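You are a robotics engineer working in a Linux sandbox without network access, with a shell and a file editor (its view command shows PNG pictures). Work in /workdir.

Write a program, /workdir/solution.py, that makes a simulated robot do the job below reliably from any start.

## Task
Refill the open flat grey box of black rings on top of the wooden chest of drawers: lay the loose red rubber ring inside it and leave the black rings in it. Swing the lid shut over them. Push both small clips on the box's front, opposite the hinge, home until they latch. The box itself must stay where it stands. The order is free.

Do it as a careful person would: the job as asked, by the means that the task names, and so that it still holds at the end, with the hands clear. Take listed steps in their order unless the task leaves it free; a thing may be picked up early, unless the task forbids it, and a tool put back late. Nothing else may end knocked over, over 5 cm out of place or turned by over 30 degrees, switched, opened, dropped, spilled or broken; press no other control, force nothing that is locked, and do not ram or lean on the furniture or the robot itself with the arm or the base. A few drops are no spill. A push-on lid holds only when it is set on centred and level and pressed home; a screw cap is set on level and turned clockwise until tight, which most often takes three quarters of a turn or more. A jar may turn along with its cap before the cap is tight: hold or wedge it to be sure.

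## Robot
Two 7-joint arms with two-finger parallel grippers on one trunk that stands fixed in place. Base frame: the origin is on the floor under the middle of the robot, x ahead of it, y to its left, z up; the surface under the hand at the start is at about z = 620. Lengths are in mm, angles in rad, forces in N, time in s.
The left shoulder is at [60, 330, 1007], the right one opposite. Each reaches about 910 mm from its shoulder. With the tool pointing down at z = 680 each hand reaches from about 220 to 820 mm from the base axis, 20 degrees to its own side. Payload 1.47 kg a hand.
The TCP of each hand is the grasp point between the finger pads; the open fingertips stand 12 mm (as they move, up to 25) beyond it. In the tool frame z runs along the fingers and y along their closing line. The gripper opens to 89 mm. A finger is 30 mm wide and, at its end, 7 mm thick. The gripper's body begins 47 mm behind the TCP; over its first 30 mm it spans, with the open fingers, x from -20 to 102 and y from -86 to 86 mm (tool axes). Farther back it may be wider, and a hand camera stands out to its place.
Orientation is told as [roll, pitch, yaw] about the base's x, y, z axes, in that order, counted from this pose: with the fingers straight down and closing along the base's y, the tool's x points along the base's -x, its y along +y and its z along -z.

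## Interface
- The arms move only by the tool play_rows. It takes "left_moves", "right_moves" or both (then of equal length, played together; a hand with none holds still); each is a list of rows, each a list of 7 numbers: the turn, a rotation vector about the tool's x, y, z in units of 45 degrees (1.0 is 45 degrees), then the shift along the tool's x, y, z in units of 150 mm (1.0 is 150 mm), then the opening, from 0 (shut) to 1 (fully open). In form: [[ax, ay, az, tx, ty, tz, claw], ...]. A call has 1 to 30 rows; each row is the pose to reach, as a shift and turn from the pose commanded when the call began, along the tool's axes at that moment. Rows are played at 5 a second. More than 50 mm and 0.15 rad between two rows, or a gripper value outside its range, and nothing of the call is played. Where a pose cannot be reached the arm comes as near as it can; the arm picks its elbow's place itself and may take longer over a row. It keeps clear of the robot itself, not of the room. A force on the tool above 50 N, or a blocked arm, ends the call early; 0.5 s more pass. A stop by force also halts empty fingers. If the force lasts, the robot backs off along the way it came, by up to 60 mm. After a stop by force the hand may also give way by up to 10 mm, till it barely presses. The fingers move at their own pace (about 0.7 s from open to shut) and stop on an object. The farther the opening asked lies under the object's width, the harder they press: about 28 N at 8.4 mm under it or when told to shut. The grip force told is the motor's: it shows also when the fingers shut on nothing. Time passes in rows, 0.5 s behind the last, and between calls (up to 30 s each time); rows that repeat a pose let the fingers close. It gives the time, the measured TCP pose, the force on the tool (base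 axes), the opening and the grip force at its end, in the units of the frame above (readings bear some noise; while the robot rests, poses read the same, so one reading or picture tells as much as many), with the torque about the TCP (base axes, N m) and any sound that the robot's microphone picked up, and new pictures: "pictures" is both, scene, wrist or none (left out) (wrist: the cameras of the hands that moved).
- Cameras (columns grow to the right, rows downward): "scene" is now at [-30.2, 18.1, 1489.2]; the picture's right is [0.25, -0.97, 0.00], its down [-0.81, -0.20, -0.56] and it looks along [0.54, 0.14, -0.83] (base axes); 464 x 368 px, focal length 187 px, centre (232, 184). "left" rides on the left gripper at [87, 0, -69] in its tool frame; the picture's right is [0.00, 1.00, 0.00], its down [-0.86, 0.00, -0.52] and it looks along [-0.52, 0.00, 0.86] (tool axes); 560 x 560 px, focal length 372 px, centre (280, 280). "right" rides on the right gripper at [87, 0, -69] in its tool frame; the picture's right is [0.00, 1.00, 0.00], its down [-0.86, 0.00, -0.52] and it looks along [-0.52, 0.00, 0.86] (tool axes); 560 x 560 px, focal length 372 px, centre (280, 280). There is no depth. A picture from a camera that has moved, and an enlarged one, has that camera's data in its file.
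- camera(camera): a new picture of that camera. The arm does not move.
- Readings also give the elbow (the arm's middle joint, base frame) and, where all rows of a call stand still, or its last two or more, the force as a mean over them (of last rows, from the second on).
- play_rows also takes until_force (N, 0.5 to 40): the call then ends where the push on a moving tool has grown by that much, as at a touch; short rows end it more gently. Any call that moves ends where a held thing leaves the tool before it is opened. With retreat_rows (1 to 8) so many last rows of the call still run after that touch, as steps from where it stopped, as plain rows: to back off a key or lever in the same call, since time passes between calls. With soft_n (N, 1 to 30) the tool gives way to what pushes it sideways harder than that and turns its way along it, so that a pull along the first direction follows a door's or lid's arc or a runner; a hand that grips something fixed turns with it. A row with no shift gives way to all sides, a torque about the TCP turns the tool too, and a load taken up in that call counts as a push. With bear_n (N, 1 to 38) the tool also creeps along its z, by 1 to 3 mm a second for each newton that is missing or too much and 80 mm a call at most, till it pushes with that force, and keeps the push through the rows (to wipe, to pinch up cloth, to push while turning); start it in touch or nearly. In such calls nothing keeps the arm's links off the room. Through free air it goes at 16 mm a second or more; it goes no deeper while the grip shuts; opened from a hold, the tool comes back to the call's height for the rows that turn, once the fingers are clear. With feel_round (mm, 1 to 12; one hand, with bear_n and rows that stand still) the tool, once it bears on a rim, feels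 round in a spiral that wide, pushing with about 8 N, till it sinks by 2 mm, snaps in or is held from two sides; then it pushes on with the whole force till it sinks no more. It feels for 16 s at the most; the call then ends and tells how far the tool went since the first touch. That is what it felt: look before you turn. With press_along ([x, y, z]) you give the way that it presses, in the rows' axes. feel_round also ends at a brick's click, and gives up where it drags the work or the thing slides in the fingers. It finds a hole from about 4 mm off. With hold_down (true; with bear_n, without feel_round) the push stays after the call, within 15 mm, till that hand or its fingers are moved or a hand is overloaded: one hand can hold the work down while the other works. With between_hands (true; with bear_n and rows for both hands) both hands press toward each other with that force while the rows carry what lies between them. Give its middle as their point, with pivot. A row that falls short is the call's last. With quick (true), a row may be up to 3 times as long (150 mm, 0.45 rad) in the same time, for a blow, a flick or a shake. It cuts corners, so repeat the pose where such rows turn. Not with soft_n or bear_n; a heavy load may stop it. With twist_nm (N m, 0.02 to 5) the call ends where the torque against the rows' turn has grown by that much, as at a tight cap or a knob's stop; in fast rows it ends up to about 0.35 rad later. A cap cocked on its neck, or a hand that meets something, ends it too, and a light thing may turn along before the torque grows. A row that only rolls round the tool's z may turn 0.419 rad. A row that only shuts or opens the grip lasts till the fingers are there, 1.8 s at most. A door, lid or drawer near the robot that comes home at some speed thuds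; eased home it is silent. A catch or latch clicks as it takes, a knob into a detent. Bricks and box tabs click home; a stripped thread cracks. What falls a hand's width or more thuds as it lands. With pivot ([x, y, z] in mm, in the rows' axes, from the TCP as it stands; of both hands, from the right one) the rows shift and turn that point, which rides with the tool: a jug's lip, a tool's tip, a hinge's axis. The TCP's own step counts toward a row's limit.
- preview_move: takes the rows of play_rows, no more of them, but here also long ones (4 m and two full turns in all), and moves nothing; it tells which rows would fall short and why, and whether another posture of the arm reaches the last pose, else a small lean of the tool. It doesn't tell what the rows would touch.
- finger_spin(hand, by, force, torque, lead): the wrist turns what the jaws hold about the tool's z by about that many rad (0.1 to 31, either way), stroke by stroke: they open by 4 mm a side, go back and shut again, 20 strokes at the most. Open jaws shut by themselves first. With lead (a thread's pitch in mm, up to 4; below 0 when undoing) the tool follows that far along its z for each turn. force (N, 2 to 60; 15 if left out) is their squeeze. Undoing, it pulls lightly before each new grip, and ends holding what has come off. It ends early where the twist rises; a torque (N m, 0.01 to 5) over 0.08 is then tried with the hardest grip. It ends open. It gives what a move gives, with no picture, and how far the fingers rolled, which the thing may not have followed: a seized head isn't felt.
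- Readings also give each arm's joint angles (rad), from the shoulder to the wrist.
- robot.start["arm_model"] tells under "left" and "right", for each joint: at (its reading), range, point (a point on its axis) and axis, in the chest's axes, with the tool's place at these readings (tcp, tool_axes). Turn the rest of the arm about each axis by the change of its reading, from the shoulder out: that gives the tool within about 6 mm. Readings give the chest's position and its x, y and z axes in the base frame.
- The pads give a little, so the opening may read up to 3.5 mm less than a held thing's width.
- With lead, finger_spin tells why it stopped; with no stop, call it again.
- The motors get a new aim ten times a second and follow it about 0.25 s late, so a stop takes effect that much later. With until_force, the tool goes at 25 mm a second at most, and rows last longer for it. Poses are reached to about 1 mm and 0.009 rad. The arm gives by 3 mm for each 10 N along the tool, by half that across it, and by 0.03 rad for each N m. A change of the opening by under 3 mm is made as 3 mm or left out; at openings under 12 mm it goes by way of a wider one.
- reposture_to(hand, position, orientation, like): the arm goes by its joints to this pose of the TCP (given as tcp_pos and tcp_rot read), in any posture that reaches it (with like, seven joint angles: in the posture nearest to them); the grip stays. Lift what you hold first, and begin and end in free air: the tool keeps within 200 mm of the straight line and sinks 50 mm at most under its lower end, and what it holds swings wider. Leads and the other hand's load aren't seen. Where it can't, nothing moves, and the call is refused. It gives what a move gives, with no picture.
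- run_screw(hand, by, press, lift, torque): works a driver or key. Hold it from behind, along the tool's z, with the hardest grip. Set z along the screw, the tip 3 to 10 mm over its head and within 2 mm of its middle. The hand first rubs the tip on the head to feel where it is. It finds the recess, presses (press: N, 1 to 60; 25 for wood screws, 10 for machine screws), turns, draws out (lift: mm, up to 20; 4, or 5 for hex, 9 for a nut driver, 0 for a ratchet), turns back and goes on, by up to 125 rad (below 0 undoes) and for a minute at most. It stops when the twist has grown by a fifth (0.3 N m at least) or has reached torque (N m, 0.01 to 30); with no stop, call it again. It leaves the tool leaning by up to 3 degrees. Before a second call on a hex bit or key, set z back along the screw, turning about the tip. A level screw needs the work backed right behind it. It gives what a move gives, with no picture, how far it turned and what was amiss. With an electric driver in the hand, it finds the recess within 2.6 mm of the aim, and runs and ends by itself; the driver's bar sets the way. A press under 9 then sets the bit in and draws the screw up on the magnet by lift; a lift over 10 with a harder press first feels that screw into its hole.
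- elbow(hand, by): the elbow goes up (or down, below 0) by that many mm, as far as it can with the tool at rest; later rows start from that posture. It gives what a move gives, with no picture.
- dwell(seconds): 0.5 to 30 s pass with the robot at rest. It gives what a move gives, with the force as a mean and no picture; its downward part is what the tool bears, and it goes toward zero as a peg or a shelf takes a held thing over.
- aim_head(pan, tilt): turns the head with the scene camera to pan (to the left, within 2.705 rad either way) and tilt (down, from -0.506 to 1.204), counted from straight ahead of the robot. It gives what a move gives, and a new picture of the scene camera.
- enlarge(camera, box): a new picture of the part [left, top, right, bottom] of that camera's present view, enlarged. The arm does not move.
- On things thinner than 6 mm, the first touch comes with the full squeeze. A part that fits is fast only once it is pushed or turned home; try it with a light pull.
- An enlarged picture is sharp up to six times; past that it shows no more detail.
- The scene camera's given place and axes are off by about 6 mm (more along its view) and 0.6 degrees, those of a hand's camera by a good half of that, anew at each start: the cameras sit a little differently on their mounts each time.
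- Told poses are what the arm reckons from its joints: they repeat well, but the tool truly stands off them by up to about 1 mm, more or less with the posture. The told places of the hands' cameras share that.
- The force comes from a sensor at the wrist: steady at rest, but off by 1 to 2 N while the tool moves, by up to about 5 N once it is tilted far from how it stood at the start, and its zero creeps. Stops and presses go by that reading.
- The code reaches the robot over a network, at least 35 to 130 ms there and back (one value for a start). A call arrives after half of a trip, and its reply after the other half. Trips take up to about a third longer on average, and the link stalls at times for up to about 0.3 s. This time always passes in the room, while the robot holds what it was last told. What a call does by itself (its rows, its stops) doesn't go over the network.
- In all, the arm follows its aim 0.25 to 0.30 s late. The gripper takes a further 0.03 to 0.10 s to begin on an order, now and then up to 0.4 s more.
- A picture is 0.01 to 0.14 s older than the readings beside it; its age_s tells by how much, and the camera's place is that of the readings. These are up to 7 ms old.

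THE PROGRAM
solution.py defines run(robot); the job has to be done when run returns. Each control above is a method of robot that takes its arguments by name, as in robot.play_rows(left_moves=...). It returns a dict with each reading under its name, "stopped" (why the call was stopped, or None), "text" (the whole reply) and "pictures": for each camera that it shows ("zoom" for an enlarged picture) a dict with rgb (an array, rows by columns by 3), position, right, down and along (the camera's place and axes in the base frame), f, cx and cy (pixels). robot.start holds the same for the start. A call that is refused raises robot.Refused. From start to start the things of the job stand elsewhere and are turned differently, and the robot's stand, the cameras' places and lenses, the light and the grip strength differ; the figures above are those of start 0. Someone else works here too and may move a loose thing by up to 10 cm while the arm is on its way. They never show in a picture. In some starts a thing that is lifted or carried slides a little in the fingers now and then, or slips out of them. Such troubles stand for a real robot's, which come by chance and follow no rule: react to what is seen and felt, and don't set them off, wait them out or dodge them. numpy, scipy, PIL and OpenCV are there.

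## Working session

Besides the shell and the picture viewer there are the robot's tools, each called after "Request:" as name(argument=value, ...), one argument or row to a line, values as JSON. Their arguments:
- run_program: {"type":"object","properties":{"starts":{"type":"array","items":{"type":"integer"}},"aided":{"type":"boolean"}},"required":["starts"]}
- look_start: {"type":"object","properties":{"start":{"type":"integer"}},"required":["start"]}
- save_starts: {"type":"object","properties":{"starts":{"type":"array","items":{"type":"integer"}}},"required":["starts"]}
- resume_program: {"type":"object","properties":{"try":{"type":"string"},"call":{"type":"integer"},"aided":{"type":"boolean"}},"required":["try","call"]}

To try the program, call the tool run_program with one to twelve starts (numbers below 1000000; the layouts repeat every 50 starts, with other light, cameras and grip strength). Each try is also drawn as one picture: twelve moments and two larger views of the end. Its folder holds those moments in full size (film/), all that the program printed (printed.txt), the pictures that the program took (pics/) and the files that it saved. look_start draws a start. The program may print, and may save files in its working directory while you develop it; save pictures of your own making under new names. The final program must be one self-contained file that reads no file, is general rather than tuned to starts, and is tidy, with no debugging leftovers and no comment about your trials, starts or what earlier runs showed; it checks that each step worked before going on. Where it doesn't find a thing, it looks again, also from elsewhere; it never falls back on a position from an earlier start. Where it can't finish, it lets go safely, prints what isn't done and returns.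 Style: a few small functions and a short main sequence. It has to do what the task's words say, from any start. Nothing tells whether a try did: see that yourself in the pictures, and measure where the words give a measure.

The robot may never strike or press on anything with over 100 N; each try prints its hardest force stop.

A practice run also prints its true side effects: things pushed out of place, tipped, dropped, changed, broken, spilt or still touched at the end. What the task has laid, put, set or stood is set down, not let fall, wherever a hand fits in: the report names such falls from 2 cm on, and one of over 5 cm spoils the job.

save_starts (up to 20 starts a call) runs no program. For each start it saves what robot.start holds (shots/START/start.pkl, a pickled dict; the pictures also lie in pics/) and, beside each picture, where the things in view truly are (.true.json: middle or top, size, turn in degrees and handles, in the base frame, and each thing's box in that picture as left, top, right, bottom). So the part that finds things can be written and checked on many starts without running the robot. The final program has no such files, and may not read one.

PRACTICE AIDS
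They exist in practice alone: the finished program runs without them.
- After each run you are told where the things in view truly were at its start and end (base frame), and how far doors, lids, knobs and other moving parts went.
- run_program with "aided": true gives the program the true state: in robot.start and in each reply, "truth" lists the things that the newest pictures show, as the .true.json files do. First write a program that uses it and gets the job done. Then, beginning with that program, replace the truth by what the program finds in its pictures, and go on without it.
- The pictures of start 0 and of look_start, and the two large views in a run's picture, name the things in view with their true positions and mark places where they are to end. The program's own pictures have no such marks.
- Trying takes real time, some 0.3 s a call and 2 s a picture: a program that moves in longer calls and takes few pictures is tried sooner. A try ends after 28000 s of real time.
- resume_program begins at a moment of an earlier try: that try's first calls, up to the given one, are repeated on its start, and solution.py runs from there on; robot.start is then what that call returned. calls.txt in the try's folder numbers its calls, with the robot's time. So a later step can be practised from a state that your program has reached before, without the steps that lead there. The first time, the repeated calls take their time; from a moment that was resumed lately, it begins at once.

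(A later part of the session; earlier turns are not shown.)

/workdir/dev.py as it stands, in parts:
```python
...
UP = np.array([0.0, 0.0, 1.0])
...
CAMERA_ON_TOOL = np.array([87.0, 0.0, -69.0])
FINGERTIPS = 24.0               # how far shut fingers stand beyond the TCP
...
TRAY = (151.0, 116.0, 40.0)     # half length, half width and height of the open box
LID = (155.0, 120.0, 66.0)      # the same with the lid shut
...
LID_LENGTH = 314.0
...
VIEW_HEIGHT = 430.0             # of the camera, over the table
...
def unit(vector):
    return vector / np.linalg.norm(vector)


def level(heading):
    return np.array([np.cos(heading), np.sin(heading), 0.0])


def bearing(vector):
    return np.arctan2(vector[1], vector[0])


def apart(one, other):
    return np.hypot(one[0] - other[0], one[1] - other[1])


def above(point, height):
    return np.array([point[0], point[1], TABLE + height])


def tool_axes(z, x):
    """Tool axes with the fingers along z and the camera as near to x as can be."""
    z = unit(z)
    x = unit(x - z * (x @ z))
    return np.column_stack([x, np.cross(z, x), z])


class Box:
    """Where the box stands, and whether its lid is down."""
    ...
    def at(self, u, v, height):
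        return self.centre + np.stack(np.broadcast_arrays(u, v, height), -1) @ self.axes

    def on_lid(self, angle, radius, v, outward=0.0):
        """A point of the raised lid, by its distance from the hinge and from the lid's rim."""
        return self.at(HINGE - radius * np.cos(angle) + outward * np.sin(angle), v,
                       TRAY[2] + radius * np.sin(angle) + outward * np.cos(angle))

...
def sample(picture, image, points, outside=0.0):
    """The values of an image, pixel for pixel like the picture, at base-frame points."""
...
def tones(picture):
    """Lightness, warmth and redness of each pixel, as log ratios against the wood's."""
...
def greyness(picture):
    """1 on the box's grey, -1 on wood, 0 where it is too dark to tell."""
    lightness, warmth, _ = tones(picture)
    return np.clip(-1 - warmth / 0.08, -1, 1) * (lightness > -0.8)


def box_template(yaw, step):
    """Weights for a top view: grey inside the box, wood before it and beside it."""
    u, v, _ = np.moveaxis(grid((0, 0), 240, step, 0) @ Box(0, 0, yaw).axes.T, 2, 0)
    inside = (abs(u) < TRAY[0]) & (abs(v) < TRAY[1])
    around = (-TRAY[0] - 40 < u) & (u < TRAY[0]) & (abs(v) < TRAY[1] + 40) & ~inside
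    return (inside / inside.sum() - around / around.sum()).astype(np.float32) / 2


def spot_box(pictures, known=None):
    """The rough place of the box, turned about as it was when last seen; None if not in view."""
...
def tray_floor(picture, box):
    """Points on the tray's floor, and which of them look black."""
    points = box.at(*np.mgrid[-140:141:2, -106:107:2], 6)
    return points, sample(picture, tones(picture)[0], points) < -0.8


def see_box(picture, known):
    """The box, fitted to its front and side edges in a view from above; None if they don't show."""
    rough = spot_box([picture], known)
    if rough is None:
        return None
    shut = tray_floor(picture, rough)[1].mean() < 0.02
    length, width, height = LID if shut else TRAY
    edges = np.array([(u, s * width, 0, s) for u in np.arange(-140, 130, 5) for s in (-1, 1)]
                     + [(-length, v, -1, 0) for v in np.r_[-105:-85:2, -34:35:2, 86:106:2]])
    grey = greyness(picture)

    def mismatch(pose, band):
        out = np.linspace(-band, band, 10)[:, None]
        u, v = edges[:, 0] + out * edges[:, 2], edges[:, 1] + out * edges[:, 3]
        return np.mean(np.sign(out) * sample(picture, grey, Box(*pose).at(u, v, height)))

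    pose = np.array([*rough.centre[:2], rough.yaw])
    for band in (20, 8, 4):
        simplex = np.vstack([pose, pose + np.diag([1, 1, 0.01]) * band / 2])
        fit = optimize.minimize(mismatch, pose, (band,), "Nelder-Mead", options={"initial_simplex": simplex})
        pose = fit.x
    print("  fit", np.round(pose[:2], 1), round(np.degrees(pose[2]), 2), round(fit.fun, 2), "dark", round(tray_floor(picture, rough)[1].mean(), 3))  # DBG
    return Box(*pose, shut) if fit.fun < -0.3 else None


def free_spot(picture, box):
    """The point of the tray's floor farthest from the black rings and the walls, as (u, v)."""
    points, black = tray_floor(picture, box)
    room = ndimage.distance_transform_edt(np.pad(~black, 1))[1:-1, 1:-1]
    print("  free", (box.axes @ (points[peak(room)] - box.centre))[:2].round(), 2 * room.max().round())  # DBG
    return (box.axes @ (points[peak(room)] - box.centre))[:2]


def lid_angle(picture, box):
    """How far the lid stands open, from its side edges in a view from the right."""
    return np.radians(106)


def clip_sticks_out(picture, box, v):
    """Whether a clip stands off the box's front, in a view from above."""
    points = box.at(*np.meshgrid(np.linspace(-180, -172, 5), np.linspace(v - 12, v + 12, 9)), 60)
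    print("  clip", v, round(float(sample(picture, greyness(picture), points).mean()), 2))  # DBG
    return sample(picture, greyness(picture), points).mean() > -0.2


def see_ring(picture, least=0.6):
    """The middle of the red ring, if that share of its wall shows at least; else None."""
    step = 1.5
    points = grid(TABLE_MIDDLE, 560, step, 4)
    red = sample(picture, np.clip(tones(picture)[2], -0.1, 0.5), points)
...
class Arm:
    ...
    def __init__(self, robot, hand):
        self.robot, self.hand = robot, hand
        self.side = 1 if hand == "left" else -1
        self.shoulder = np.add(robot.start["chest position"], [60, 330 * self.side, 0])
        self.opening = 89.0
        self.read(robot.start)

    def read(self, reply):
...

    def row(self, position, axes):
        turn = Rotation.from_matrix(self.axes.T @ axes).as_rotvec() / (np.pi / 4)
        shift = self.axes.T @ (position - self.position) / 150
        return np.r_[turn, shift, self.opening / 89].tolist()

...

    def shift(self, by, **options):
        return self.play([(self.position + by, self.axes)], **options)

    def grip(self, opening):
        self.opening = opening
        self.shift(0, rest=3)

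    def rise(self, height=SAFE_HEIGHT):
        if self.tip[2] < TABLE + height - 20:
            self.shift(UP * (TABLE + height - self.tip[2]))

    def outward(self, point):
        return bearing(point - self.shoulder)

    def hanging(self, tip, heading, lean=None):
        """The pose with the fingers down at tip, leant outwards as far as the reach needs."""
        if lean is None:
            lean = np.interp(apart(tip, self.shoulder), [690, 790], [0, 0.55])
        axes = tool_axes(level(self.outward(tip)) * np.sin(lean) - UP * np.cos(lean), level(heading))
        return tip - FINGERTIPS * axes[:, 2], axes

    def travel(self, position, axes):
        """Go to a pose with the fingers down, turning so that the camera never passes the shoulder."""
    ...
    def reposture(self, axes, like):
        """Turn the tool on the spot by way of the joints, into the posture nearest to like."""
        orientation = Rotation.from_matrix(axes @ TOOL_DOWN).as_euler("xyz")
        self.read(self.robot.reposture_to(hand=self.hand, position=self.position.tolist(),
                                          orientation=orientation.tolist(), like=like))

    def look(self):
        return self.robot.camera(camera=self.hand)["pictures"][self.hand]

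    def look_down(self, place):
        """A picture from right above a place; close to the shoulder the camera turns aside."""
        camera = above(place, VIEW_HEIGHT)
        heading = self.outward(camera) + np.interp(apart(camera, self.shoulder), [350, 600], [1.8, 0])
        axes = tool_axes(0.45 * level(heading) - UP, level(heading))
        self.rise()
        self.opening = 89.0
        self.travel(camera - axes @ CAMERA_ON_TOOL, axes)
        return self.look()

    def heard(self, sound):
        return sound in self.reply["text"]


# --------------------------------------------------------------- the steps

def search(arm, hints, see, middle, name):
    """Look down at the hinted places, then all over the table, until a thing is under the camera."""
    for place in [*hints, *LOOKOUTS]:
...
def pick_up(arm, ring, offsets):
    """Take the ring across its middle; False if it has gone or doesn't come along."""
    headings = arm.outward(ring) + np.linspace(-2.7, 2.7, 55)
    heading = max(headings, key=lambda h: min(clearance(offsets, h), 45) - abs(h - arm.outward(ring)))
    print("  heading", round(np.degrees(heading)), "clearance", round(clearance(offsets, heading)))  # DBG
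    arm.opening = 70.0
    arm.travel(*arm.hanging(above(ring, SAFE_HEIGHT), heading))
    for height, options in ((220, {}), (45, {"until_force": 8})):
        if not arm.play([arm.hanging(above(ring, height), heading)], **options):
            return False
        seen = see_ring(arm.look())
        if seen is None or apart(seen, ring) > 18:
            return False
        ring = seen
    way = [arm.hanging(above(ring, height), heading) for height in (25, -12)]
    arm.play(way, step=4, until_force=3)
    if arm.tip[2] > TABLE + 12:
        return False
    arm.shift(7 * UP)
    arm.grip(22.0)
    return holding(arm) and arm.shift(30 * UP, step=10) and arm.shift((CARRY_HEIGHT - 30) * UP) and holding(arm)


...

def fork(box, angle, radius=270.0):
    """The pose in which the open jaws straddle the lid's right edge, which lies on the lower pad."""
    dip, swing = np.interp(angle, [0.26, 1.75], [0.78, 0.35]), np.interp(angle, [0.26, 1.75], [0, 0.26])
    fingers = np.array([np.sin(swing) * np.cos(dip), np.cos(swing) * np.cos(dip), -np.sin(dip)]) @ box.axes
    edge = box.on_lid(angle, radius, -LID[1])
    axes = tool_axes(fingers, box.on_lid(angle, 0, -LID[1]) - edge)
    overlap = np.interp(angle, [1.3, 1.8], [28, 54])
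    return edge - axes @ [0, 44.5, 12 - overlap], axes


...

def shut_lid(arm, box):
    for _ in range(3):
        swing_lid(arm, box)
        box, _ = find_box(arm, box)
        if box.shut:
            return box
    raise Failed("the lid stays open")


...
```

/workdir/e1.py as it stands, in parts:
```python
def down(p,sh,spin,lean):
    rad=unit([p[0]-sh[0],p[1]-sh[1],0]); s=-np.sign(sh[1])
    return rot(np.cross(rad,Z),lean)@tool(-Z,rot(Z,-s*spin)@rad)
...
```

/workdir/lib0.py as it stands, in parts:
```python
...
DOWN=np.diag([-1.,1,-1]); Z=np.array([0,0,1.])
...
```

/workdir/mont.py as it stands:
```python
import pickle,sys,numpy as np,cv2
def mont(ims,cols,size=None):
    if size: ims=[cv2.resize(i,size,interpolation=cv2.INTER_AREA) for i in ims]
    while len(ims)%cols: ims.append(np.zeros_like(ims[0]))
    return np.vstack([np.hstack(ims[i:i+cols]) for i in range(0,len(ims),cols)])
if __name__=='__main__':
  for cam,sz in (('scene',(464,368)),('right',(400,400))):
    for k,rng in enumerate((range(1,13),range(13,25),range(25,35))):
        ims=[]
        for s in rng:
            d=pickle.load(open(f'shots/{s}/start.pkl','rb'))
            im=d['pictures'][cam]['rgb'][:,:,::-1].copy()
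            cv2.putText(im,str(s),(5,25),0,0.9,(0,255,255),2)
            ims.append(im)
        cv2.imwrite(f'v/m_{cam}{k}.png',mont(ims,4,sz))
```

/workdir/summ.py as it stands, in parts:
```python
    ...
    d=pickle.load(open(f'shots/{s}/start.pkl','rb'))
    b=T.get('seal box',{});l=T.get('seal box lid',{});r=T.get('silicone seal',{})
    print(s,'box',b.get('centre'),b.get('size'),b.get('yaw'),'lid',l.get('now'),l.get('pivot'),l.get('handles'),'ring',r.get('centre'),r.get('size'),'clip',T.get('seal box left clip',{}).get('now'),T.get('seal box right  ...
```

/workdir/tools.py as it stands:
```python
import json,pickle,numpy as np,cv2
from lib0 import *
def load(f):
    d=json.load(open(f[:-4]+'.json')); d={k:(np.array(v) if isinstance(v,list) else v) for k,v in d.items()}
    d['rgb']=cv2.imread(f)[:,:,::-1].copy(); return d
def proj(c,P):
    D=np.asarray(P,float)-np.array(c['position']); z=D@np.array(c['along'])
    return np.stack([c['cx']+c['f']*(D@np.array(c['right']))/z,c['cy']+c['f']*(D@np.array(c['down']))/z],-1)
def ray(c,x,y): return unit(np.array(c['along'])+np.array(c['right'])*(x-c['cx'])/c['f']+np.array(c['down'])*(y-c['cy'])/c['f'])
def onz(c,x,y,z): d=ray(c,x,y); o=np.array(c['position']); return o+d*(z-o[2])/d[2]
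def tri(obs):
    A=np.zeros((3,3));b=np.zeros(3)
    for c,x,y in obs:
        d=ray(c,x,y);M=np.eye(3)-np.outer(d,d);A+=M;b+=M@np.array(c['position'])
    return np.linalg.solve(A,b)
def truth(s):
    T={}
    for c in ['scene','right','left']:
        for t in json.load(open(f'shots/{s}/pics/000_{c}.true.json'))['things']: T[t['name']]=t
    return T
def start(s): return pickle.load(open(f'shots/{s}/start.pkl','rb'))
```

```bash
cd /workdir && cat > t.py <<'E'
from tools import *
from mont import mont
CT=np.array([[0,1,0],unit([-.856,0,-.517]),unit([-.517,0,.856])])
def pj(P):
    D=(np.array(P,float)-[87,0,-69])@CT.T; return 280+372*D[...,:2]/D[...,2:]
ims=[]
for f in ['runs/010_start11/pics/018_right.png','shots/0/pics/000_right.png','shots/5/pics/000_right.png']:
    im=cv2.imread(f); im=(255*(im/255.)**.55).astype(np.uint8)
    big=cv2.resize(im,None,fx=4,fy=4,interpolation=cv2.INTER_CUBIC)
    for s in (-1,1):
        for y in (44.5,51.5):
            q=pj([[15,s*y,-25],[15,s*y,12],[-15,s*y,12],[-15,s*y,-25]])*4
            cv2.polylines(big,[np.int32(q)],False,(0,0,255) if y<45 else (0,255,0),1,cv2.LINE_AA)
    ims+=[big[320*4:560*4,0:200*4],big[320*4:560*4,360*4:560*4]]
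cv2.imwrite('v/a.png',mont(ims,6,(333,400))); cv2.imwrite('v/b.png',mont(ims[:2],2))
c=load('runs/010_start11/pics/018_right.png'); print({k:v for k,v in c.items() if k!='rgb'})
d=start(0); c=d['pictures']['right']; R=Rot.from_euler('xyz',d['right_tcp_rot']).as_matrix()@DOWN
print(R.T@(c['position']-d['right_tcp_pos']),R.T@c['along'],R.T@c['down'],c['f'])
for s in range(0,35,3):
    d=start(s); c=d['pictures']['right']; R=Rot.from_euler('xyz',d['right_tcp_rot']).as_matrix()@DOWN
    print(s,(R.T@(c['position']-d['right_tcp_pos'])).round(1),(R.T@c['along']).round(3),c['f'],c['cx'],c['cy'])
E
python3 t.py
```

```text
{'position': array([ 610.9,    5.9, 1049.5]), 'right': array([ 5.206e-01, -8.538e-01,  2.000e-04]), 'down': array([-0.8472, -0.5165,  0.1245]), 'along': array([-0.1062, -0.065 , -0.9922]), 'f': 371.7, 'cx': 280.0, 'cy': 280.0, 'age_s': 0.016}
[ 88.04004831   0.37579948 -70.22406047] [-5.17913334e-01  2.67598088e-04  8.55365885e-01] [-8.55367775e-01  8.71975419e-05 -5.17911770e-01] 371.7
0 [ 88.    0.4 -70.2] [-0.518  0.     0.855] 371.7 280.0 280.0
3 [ 86.2   0.3 -70.2] [-0.516  0.002  0.856] 371.7 280.0 280.0
6 [ 87.3  -0.3 -70.1] [-0.519  0.001  0.855] 371.7 280.0 280.0
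9 [ 86.5   0.8 -69.9] [-0.517  0.001  0.856] 371.7 280.0 280.0
12 [ 87.5   0.3 -70.1] [-0.517  0.     0.856] 371.7 280.0 280.0
15 [ 85.9   0.4 -70. ] [-0.519 -0.001  0.855] 371.7 280.0 280.0
18 [ 86.2   0.7 -70. ] [-0.516 -0.001  0.856] 371.7 280.0 280.0
21 [ 86.2   0.4 -70. ] [-0.517  0.001  0.856] 371.7 280.0 280.0
24 [ 86.7  -0.6 -70.4] [-0.517 -0.     0.856] 371.7 280.0 280.0
27 [ 87.4   0.4 -70.4] [-0.517  0.002  0.856] 371.7 280.0 280.0
30 [ 87.   -1.1 -70.2] [-0.518  0.001  0.855] 371.7 280.0 280.0
33 [ 86.1  -0.6 -68.1] [-0.518 -0.001  0.855] 371.7 280.0 280.0
```

View /workdir/v/b.png

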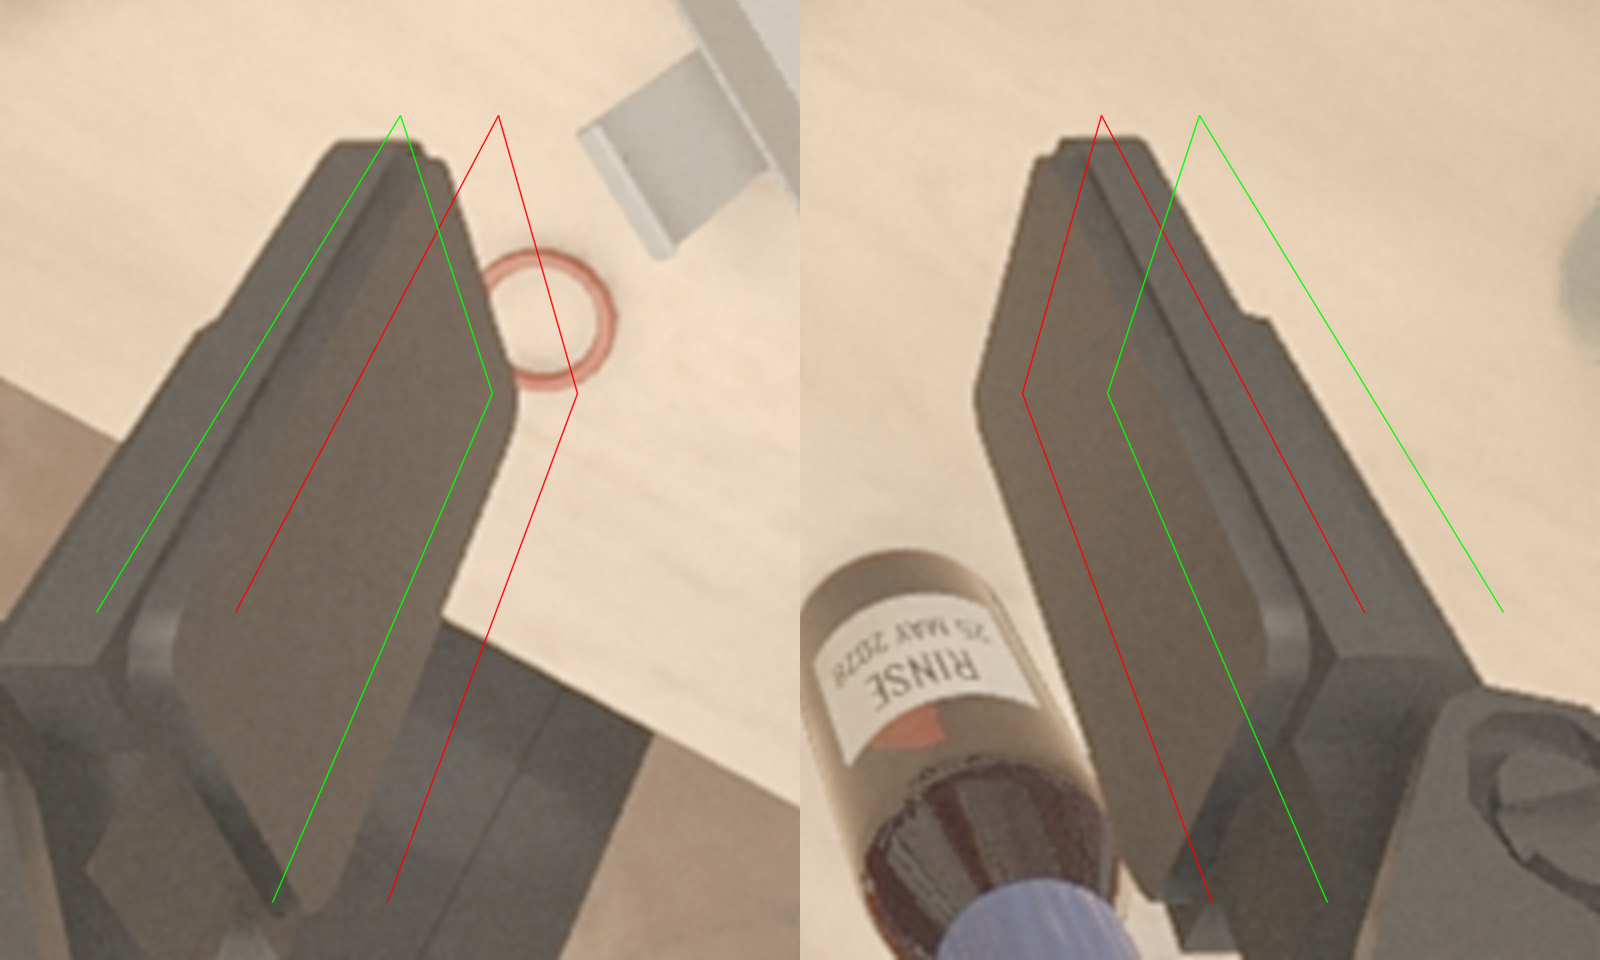

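```bash
cd /workdir && cp dev.py solution.py && cat > t.py <<'E'
from tools import *
import solution as S
from scipy import optimize
def edges(P):
    yb,yc,yd,xa,ya=P
    E=[]
    for s in (-1,1):
        E+=[(x,s*yb,12,0,-s,0) for x in np.linspace(-9,9,10)]
        E+=[(-15,s*yc,z,0,-s,0) for z in np.linspace(-12,6,10)]
        E+=[(15,s*yd,z,0,s,0) for z in np.linspace(0,10,8)]
        E+=[(xa,s*y,12,1,0,0) for y in np.linspace(ya-1.5,ya+1.5,8)]
    return np.array(E)
def fit(c,p,R,P,start=None,bands=(8,3,1)):
    E=edges(P); img=np.clip(S.tones(c)[0],-1.2,-0.6)/0.3
    def cost(d,band):
        out=np.linspace(-band,band,10)[:,None,None]
        return -np.mean(np.sign(out[...,0])*S.sample(c,img,p+(E[:,:3]+out*E[:,3:]-d)@R.T))
    d=np.zeros(3) if start is None else start
    for band in bands:
        r=optimize.minimize(cost,d,(band,),'Nelder-Mead',options={'initial_simplex':np.vstack([d,d+np.eye(3)*band/2])}); d=r.x
    return d,r.fun,cost
data=[]
for s in range(35):
    d=start(s)
    for h in ('right','left'):
        data.append((s,h,d['pictures'][h],np.array(d[h+'_tcp_pos']),Rot.from_euler('xyz',d[h+'_tcp_rot']).as_matrix()@DOWN))
P=np.array([44.5,44.5,52,15,49.5])
for it in range(2):
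    res=[fit(c,p,R,P) for s,h,c,p,R in data]
    D=np.array([r[0] for r in res]); f=np.array([r[1] for r in res]); ok=f<np.median(f)
    print(P,'mean',D[ok].mean(0).round(2),D.mean(0).round(2),'sd',D[ok].std(0).round(2),'f',np.sort(f).round(2))
    sel=[i for i in np.argsort(f)[:12]]
    def tot(Q):
        t=0
        for i in sel:
            s,h,c,p,R=data[i]; t+=fit(c,p,R,np.r_[44.5,Q],D[i],(1,))[1]
        return t/len(sel)
    r=optimize.minimize(tot,P[1:],method='Nelder-Mead',options={'initial_simplex':np.vstack([P[1:],P[1:]+np.eye(4)*.7]),'maxfev':40}); P[1:]=r.x; print(r.fun)
res=[fit(c,p,R,P) for s,h,c,p,R in data]
out=[]
for (s,h,c,p,R),(d,f,_) in zip(data,res):
    ring=np.array(truth(s)['silicone seal']['centre'])
    S.print=lambda *a,**k:None
    a=S.see_ring(c,.9)
    if a is None or f>-.45: continue
    c2=dict(c,position=c['position']+R@d); b=S.see_ring(c2,.9)
    out.append(np.r_[d,f,(a-ring)[:2],(b-ring)[:2]])
out=np.array(out); print(len(out),'mean',out.mean(0).round(2),'\nsd',out.std(0).round(2)); print(P)
E
time python3 t.py
```

```text
[44.5 44.5 52.  15.  49.5] mean [-0.65  0.08  1.58] [-0.03  0.13  1.77] sd [3.1  1.78 4.11] f [-0.8  -0.79 -0.78 -0.78 -0.78 -0.78 -0.77 -0.76 -0.76 -0.76 -0.76 -0.76
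 -0.76 -0.75 -0.75 -0.74 -0.74 -0.74 -0.73 -0.73 -0.73 -0.73 -0.72 -0.72
 -0.72 -0.72 -0.71 -0.71 -0.71 -0.71 -0.71 -0.71 -0.71 -0.7  -0.7  -0.7
 -0.7  -0.7  -0.7  -0.7  -0.69 -0.69 -0.69 -0.69 -0.69 -0.69 -0.69 -0.68
 -0.68 -0.68 -0.68 -0.68 -0.67 -0.66 -0.66 -0.65 -0.65 -0.65 -0.64 -0.64
 -0.64 -0.63 -0.62 -0.61 -0.6  -0.59 -0.57 -0.55 -0.54 -0.22]
-0.7848427409099208
[44.5        44.59057694 51.78006824 14.76955316 49.63691496] mean [-0.62  0.14  1.63] [-0.15  0.16  1.67] sd [2.87 1.92 3.79] f [-0.8  -0.79 -0.79 -0.79 -0.79 -0.79 -0.79 -0.78 -0.78 -0.78 -0.78 -0.77
 -0.77 -0.77 -0.76 -0.75 -0.75 -0.75 -0.75 -0.75 -0.75 -0.75 -0.75 -0.75
 -0.74 -0.74 -0.73 -0.73 -0.73 -0.73 -0.73 -0.73 -0.72 -0.72 -0.72 -0.72
 -0.72 -0.72 -0.72 -0.72 -0.71 -0.71 -0.71 -0.71 -0.71 -0.71 -0.7  -0.7
 -0.69 -0.69 -0.69 -0.69 -0.67 -0.67 -0.67 -0.67 -0.67 -0.66 -0.66 -0.66
 -0.65 -0.65 -0.64 -0.63 -0.61 -0.61 -0.61 -0.57 -0.57 -0.21]
-0.7849660929430414
56 mean [ 0.14  0.06  1.7  -0.71 -0.46  0.09 -0.97  0.54] 
sd [2.87 2.41 3.54 0.06 3.59 3.83 2.32 2.7 ]
[44.5        44.6033811  51.80066786 14.75625297 49.32958533]
real	0m28.545s
user	0m26.747s
sys	0m1.901s
```

```bash
cd /workdir && python3 - <<'E'
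import re
s=open('dev.py').read()
def sub(a,b):
    global s
    assert s.count(a)==1,(s.count(a),a)
    s=s.replace(a,b)
def between(a,b,new):
    global s
    i=s.index(a); j=s.index(b,i); s=s[:i]+new+s[j:]

between('def box_template','def box_template','''def contrast(picture, image, edges, band):
    """By how much an image rises across some edges; edges(out) gives their points that far outside."""
    out = np.linspace(-band, band, 10)[:, None]
    return np.mean(np.sign(out) * sample(picture, image, edges(out)))


def align(picture, image, edges, guess, scale, bands):
    """The pose near guess that lays edges(pose, out) on the image's, and the contrast there."""
    for band in bands:
        fit = optimize.minimize(lambda pose: -contrast(picture, image, lambda out: edges(pose, out), band),
                                guess, method="Nelder-Mead",
                                options={"initial_simplex": [guess, *(guess + np.diag(scale) * band / 2)]})
        guess = fit.x
    return guess, -fit.fun


def camera_offset(picture, position, axes):
    """How far the camera sits off its told place, in tool axes, from where the open fingers show."""
    finger = np.array([(x, 44.5, 10.3, 0, -1, 0) for x in range(-9, 10, 2)]
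                      + [(-15, 44.6, z, 0, -1, 0) for z in range(-14, 5, 2)]
                      + [(15, 51.8, z, 0, 1, 0) for z in range(-1, 8)]
                      + [(14.8, y, 10.3, 1, 0, 0) for y in np.linspace(48, 51, 8)])
    outline = np.vstack([finger, finger * [1, -1, 1, 1, -1, 1]])

    def edges(offset, out):
        return position + (outline[:, :3] + out[..., None] * outline[:, 3:] - offset) @ axes.T

    lightness = np.clip(tones(picture)[0], -1.2, -0.6) / 0.3
    return align(picture, lightness, edges, np.zeros(3), [1, 1, 1], (8, 3, 1))


''')
between('def see_box','def free_spot','''def see_box(picture, known):
    """The box, fitted to its front and side edges in a view from above; None if they don't show."""
    rough = spot_box([picture], known)
    if rough is None:
        return None
    shut = tray_floor(picture, rough)[1].mean() < 0.02
    length, width, height = LID if shut else TRAY
    u, v, out_u, out_v = np.transpose(
        [(u, side * width, 0, side) for u in range(-140, 130, 5) for side in (-1, 1)]
        + [(-length, v, -1, 0) for v in np.r_[-105:-85:2, -34:35:2, 86:106:2]])

    def edges(pose, out):
        return Box(*pose).at(u + out * out_u, v + out * out_v, height)

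    lightness, warmth, _ = tones(picture)
    wood = np.clip(lightness + warmth, -0.5, 0.1)
    pose, step = align(picture, wood, edges, [*rough.centre[:2], rough.yaw], [1, 1, 0.01], (32, 12, 4))
    print("  fit", np.round(pose[:2], 1), round(np.degrees(pose[2]), 2), round(step, 3), "dark", round(tray_floor(picture, rough)[1].mean(), 3))  # DBG
    return Box(*pose, shut) if step > 0.04 else None


''')
between('def lid_angle','def clip_sticks_out','''def lid_angle(picture, box):
    """How far the lid stands open, from its outline in a view from the right."""
    radius = np.arange(40, LID_LENGTH - 10, 4)
    wood = -greyness(picture)

    def outline(angle):
        return lambda out: np.hstack([box.on_lid(angle, radius, -LID[1], LID[2] - TRAY[2] + out),
                                      box.on_lid(angle, radius, LID[1], -out)])

    angles = np.radians(np.arange(80, 130, 0.5))
    scores = [contrast(picture, wood, outline(angle), 10) for angle in angles]
    print("  lid", np.degrees(angles[np.argmax(scores)]).round(1), round(max(scores), 2))  # DBG
    return angles[np.argmax(scores)]


''')
sub('''def tool_axes(z, x):''','''def fingertips(opening):
    """How far the fingertips stand beyond the TCP; the fingers swing on 55 mm links."""
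    return np.sqrt(55.0 ** 2 - (opening / 2 - 9.0) ** 2) - 30.0


def tool_axes(z, x):''')
sub('''        self.opening = 89.0
        self.read(robot.start)''','''        self.opening = 89.0
        self.camera_offset, self.offset_contrast = np.zeros(3), 0.5
        self.read(robot.start)''')
between('    def row(','    def shift(','''    def row(self, position, axes, opening):
        turn = Rotation.from_matrix(self.axes.T @ axes).as_rotvec() / (np.pi / 4)
        shift = self.axes.T @ (position - self.position) / 150
        return np.r_[turn, shift, opening / 89].tolist()

    def play(self, way, step=40.0, rest=1, **options):
        """Go through the poses in straight lines; False if a touch or a slip stopped the arm."""
        poses, start, start_axes = [], self.position, self.axes
        for goal, axes, self.opening in ((*pose, self.opening)[:3] for pose in way):
            turn = Rotation.from_matrix(start_axes.T @ axes).as_rotvec()
            count = 1 + int(max(np.linalg.norm(goal - start) / step, np.linalg.norm(turn) / 0.12))
            for share in np.arange(1, count + 1) / count:
                turned = start_axes @ Rotation.from_rotvec(turn * share).as_matrix()
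                poses.append((start + (goal - start) * share, turned, self.opening))
            start, start_axes = goal, axes
        poses += poses[-1:] * rest
        for first in range(0, len(poses), 30):
            rows = [self.row(*pose) for pose in poses[first:first + 30]]
            self.read(self.robot.play_rows(**{self.hand + "_moves": rows}, **options))
            if self.reply["stopped"]:
                return False
        return True

''')
between('    def look(self)','    def heard','''    def look(self):
        """A picture of the hand's camera, with the camera's place corrected."""
        picture = self.robot.camera(camera=self.hand)["pictures"][self.hand]
        if self.width > 88:
            offset, clear = camera_offset(picture, self.position, self.axes)
            print("  cam", offset.round(1), round(clear, 2))  # DBG
            if clear > self.offset_contrast:
                self.camera_offset, self.offset_contrast = offset, clear
        return {**picture, "position": picture["position"] + self.axes @ self.camera_offset}

    def look_down(self, place):
        """A picture from right above a place; close to the shoulder the camera turns aside."""
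        camera = above(place, VIEW_HEIGHT)
        heading = self.outward(camera) + np.interp(apart(camera, self.shoulder), [350, 600], [1.8, 0])
        axes = tool_axes(0.45 * level(heading) - UP, level(heading))
        self.rise()
        self.opening = 89.0
        self.travel(camera - axes @ CAMERA_ON_TOOL, axes)
        return self.look()

''')
sub('''    arm.shift(7 * UP)
    arm.grip(22.0)
''','''    floor = arm.position + (0.7 - fingertips(70)) * UP
    for opening in (63, 56, 48, 36, 22):    # the fingertips reach farther as they shut
        arm.play([(floor + fingertips(opening) * UP, arm.axes, opening)], rest=2)
''')
between('def fork','def shut_lid','''def fork(box, angle, opening):
    """The pose in which the jaws straddle the lid's right edge, with that edge on the lower pad."""
    dip = np.interp(angle, [0.1, 1.1], [0, 0.35])                           # within the lid's plane
    slant = np.interp(angle, [0.3, 1.1, 1.5, 1.7], [0.6, 0, 0, -0.17])      # out of it
    overlap = np.interp(angle, [1.5, 1.7], [26, 36])
    edge = box.on_lid(angle, 270, -LID[1])
    to_hinge = unit(box.on_lid(angle, 0, -LID[1]) - edge)
    inwards = edge - box.on_lid(angle, 270, -LID[1], 1)
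    fingers = (np.cos(dip) * box.v + np.sin(dip) * to_hinge) * np.cos(slant) + np.sin(slant) * inwards
    axes = tool_axes(fingers, to_hinge)
    return edge - axes @ [0, opening / 2, fingertips(opening) - overlap], axes, opening


def lead_lid(arm, box, first):
    """Lead the lid from that angle down, closely held where it tips over, and slip out from under it."""
    angles = np.r_[np.linspace(first, 1.45, 8), np.arange(1.435, 1.25, -0.015), np.linspace(1.22, 0.12, 24)]
    openings = np.interp(angles, [0.6, 1.1, 1.45, max(first, 1.46)], [89, 40, 40, 89])
    way = [fork(box, *pair) for pair in zip(angles, openings)]
    position, axes, _ = way[-1]
    if arm.play(way, step=15):
        arm.play([(position + out * box.v + down * UP, axes) for out, down in SLIP], step=SLIPSTEP)


SLIP, SLIPSTEP = ((-14, -6), (-24, -13), (-45, -13)), 12


def swing_lid(arm, box):
    """Turn the hand on its side, take the lid's right edge between the jaws and bring it down."""
    beside = box.at(80, -320, VIEW_HEIGHT - FINGERTIPS)
    arm.travel(*arm.hanging(beside, bearing(beside - box.at(200, -60, 0))))
    first = lid_angle(arm.look(), box) - 0.115
    position, axes, _ = fork(box, first, 89.0)
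    arm.reposture(axes, like=[0.1, 0.4, 0, 1.9, 2.2, 0.5, 0.9])
    arm.play([(position - 80 * axes[:, 2], axes)])
    if arm.play([(position, axes)], step=10, until_force=10):
        lead_lid(arm, box, first)
    arm.shift(-80 * arm.axes[:, 2])
    arm.rise(VIEW_HEIGHT - FINGERTIPS)
    arm.reposture(tool_axes(-UP, level(arm.outward(arm.position))), like=[0.3, 0, 0, 2, 0, 1.2, 0])


''')
open('dev.py','w').write(s)
E
cp dev.py solution.py; cat > t.py <<'E'
from tools import load
import solution as S, numpy as np
CT=np.array([[0,1,0],S.unit(np.array([-.856,0,-.517])),S.unit(np.array([-.517,0,.856]))])
def fixed(f,off=None):
    c=load(f); R=np.array([c['right'],c['down'],c['along']]).T@CT; p=c['position']-R@S.CAMERA_ON_TOOL
    d,q=S.camera_offset(c,p,R); print(f,'cam',d.round(1),round(q,2))
    return dict(c,position=c['position']+R@(d if off is None else off))
if __name__=='__main__':
  b=S.Box(619,0,np.radians(-30))
  for n in ('006','013','016','018','096','112','162'):
    c=fixed(f'runs/010_start11/pics/{n}_right.png'); S.see_box(c,b); S.see_ring(c)
  S.see_box(fixed('runs/010_start11/pics/086_right.png',np.array([-1,4.2,1])),b)
  S.lid_angle(fixed('runs/010_start11/pics/098_right.png'),b)
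  for a in (1.79,1.6,1.45,1.1,.6,.12):
    p,R,w=S.fork(b,a,89); print(a,(b.axes@(p+R@[0,44.5,12]-b.centre)).round(1),(b.axes@(p+R@[0,-44.5,12]-b.centre)).round(1),(b.axes@R[:,2]).round(2),(b.axes@R[:,1]).round(2))
E
python3 t.py
```

```text
runs/010_start11/pics/006_right.png cam [ 1.3  4.3 -0.6] 0.67
  spot [585.  25.] -30 0.76
  fit [617.    6.3] -29.82 0.108 dark 0.073
  ring [353.5  47.5] 1.0
runs/010_start11/pics/013_right.png cam [ 1.1  4.3 -0.7] 0.8
  spot [585.  15.] -30 0.66
  fit [610.3  -1.2] -29.95 0.056 dark 0.086
  ring [352.  46.] 1.0
runs/010_start11/pics/016_right.png cam [ 1.   4.3 -0.7] 0.66
  spot [595.  20.] -30 0.54
  fit [608.7  11.7] -29.52 0.058 dark 0.146
  ring [353.5  47.5] 1.0
runs/010_start11/pics/018_right.png cam [ 1.3  4.3 -0.5] 0.69
  spot [595.  20.] -30 0.76
  fit [ 6.136e+02 -5.000e-01] -29.89 0.112 dark 0.082
  ring [353.5  47.5] 0.83
runs/010_start11/pics/096_right.png cam [ 1.4  4.3 -0.7] 0.7
  spot [605.  15.] -30 0.74
  fit [ 6.137e+02 -3.000e-01] -29.87 0.114 dark 0.087
  ring [580. -29.] 1.0
runs/010_start11/pics/112_right.png cam [ 1.4  4.3 -0.7] 0.69
  spot [630.  45.] -22 0.68
  fit [668.2  33.4] -23.89 0.087 dark 0.0
  ring [ 362.5 -311. ] 0.35
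runs/010_start11/pics/162_right.png cam [ 1.4  4.3 -0.9] 0.74
  spot [650.  40.] -22 0.72
  fit [671.8  36.9] -24.16 0.093 dark 0.0
  ring [ 427.  -270.5] 0.34
runs/010_start11/pics/086_right.png cam [-26.8  -0.   19.3] 0.06
  spot [610.   0.] -30 0.43
  fit [612.9  -1.6] -30.16 0.101 dark 0.109
runs/010_start11/pics/098_right.png cam [ 1.3  4.3 -1.1] 0.64
  lid 111.0 0.51
1.79 [221.  -86.7 290.3] [ 306.5 -102.7  271.3] [ 0.09  0.93 -0.37] [-0.96  0.18  0.21]
1.6 [169.2 -91.  299.2] [257.8 -99.  296.6] [ 0.07  0.94 -0.34] [-1.    0.09  0.03]
1.45 [127.5 -95.6 299.2] [215.9 -95.6 309.9] [ 0.04  0.94 -0.34] [-0.99  0.   -0.12]
1.1 [ 40.6 -95.6 272.7] [119.9 -95.6 313.1] [ 0.16  0.94 -0.31] [-0.89  0.   -0.45]
0.6 [-65.7 -96.2 182.2] [-19.1 -63.1 250.4] [-0.07  0.92 -0.39] [-0.52 -0.37 -0.77]
0.12 [-110.7  -98.5   57.7] [-101.9  -48.3  130.7] [-0.06  0.83 -0.56] [-0.1  -0.56 -0.82]
```

```bash
cd /workdir && cat > t2.py <<'E'
from t import *
import cv2
from mont import mont
ims=[]
for n,b,H in (('018',S.Box(619,0,np.radians(-30)),40),('006',S.Box(619,0,np.radians(-30)),40),('162',S.Box(676,38,np.radians(-24)),66)):
    c=fixed(f'runs/010_start11/pics/{n}_right.png'); l,w,_=S.tones(c); f=l+w
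    o=np.arange(-14,15,2.)
    print(n,'offs',o)
    for name,P in (('front',lambda k:b.at(-155-k,np.linspace(-30,30,30),H)),('back',lambda k:b.at(155+k,np.linspace(-100,100,30),H)),('left',lambda k:b.at(np.linspace(-130,30,40),120+k,H)),('right',lambda k:b.at(np.linspace(-130,130,40),-120-k,H))):
        print(name.ljust(6),np.array([S.sample(c,f,P(k)).mean()*100 for k in o]).round().astype(int))
    P=b.at(*np.mgrid[-200:200:.6,-150:150:.6],H); im=np.dstack([S.sample(c,c['rgb'][...,k].astype(float),P) for k in (2,1,0)]).astype(np.uint8)[::-1,::-1].copy()
    cv2.rectangle(im,(int(30/.6),int(45/.6)),(int(270/.6),int(355/.6)),(0,0,255),1); ims.append(im)
cv2.imwrite('v/a.png',mont(ims,3))
E
python3 t2.py
```

```text
runs/010_start11/pics/018_right.png cam [ 1.3  4.3 -0.5] 0.69
018 offs [-14. -12. -10.  -8.  -6.  -4.  -2.   0.   2.   4.   6.   8.  10.  12.
  14.]
front  [-48 -50 -50 -48 -47 -48 -47 -30  -8   0   1   1   0   0   1]
back   [-53 -53 -52 -51 -53 -54 -43 -40 -34 -38 -39 -37 -42 -42 -42]
left   [-38 -44 -45 -44 -42 -43 -45 -30 -13  -8  -7  -7  -6  -5  -4]
right  [-47 -51 -49 -47 -47 -50 -35 -17  -7  -5  -4  -3  -2  -1  -1]
runs/010_start11/pics/006_right.png cam [ 1.3  4.3 -0.6] 0.67
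006 offs [-14. -12. -10.  -8.  -6.  -4.  -2.   0.   2.   4.   6.   8.  10.  12.
  14.]
front  [-40 -49 -49 -48 -46 -46 -48 -33 -11  -1   0   0   0   0   0]
back   [-56 -55 -54 -54 -56 -56 -44 -42 -36 -40 -40 -38 -43 -44 -43]
left   [-41 -47 -47 -46 -45 -45 -47 -30 -14  -9  -8  -7  -7  -6  -5]
right  [-41 -50 -49 -46 -46 -50 -38 -19  -9  -6  -5  -4  -3  -2  -2]
runs/010_start11/pics/162_right.png cam [ 1.4  4.3 -0.9] 0.74
162 offs [-14. -12. -10.  -8.  -6.  -4.  -2.   0.   2.   4.   6.   8.  10.  12.
  14.]
front  [-37 -37 -37 -37 -37 -37 -37 -37 -31 -10   2   3   3   4   4]
back   [-39 -39 -39 -39 -39 -39 -40 -38 -26 -12 -10 -10 -10 -10 -10]
left   [-38 -38 -38 -38 -37 -37 -37 -37 -31 -14  -7  -7  -6  -5  -5]
right  [-38 -38 -38 -38 -38 -38 -38 -38 -30 -14  -6  -5  -4  -4  -3]
```

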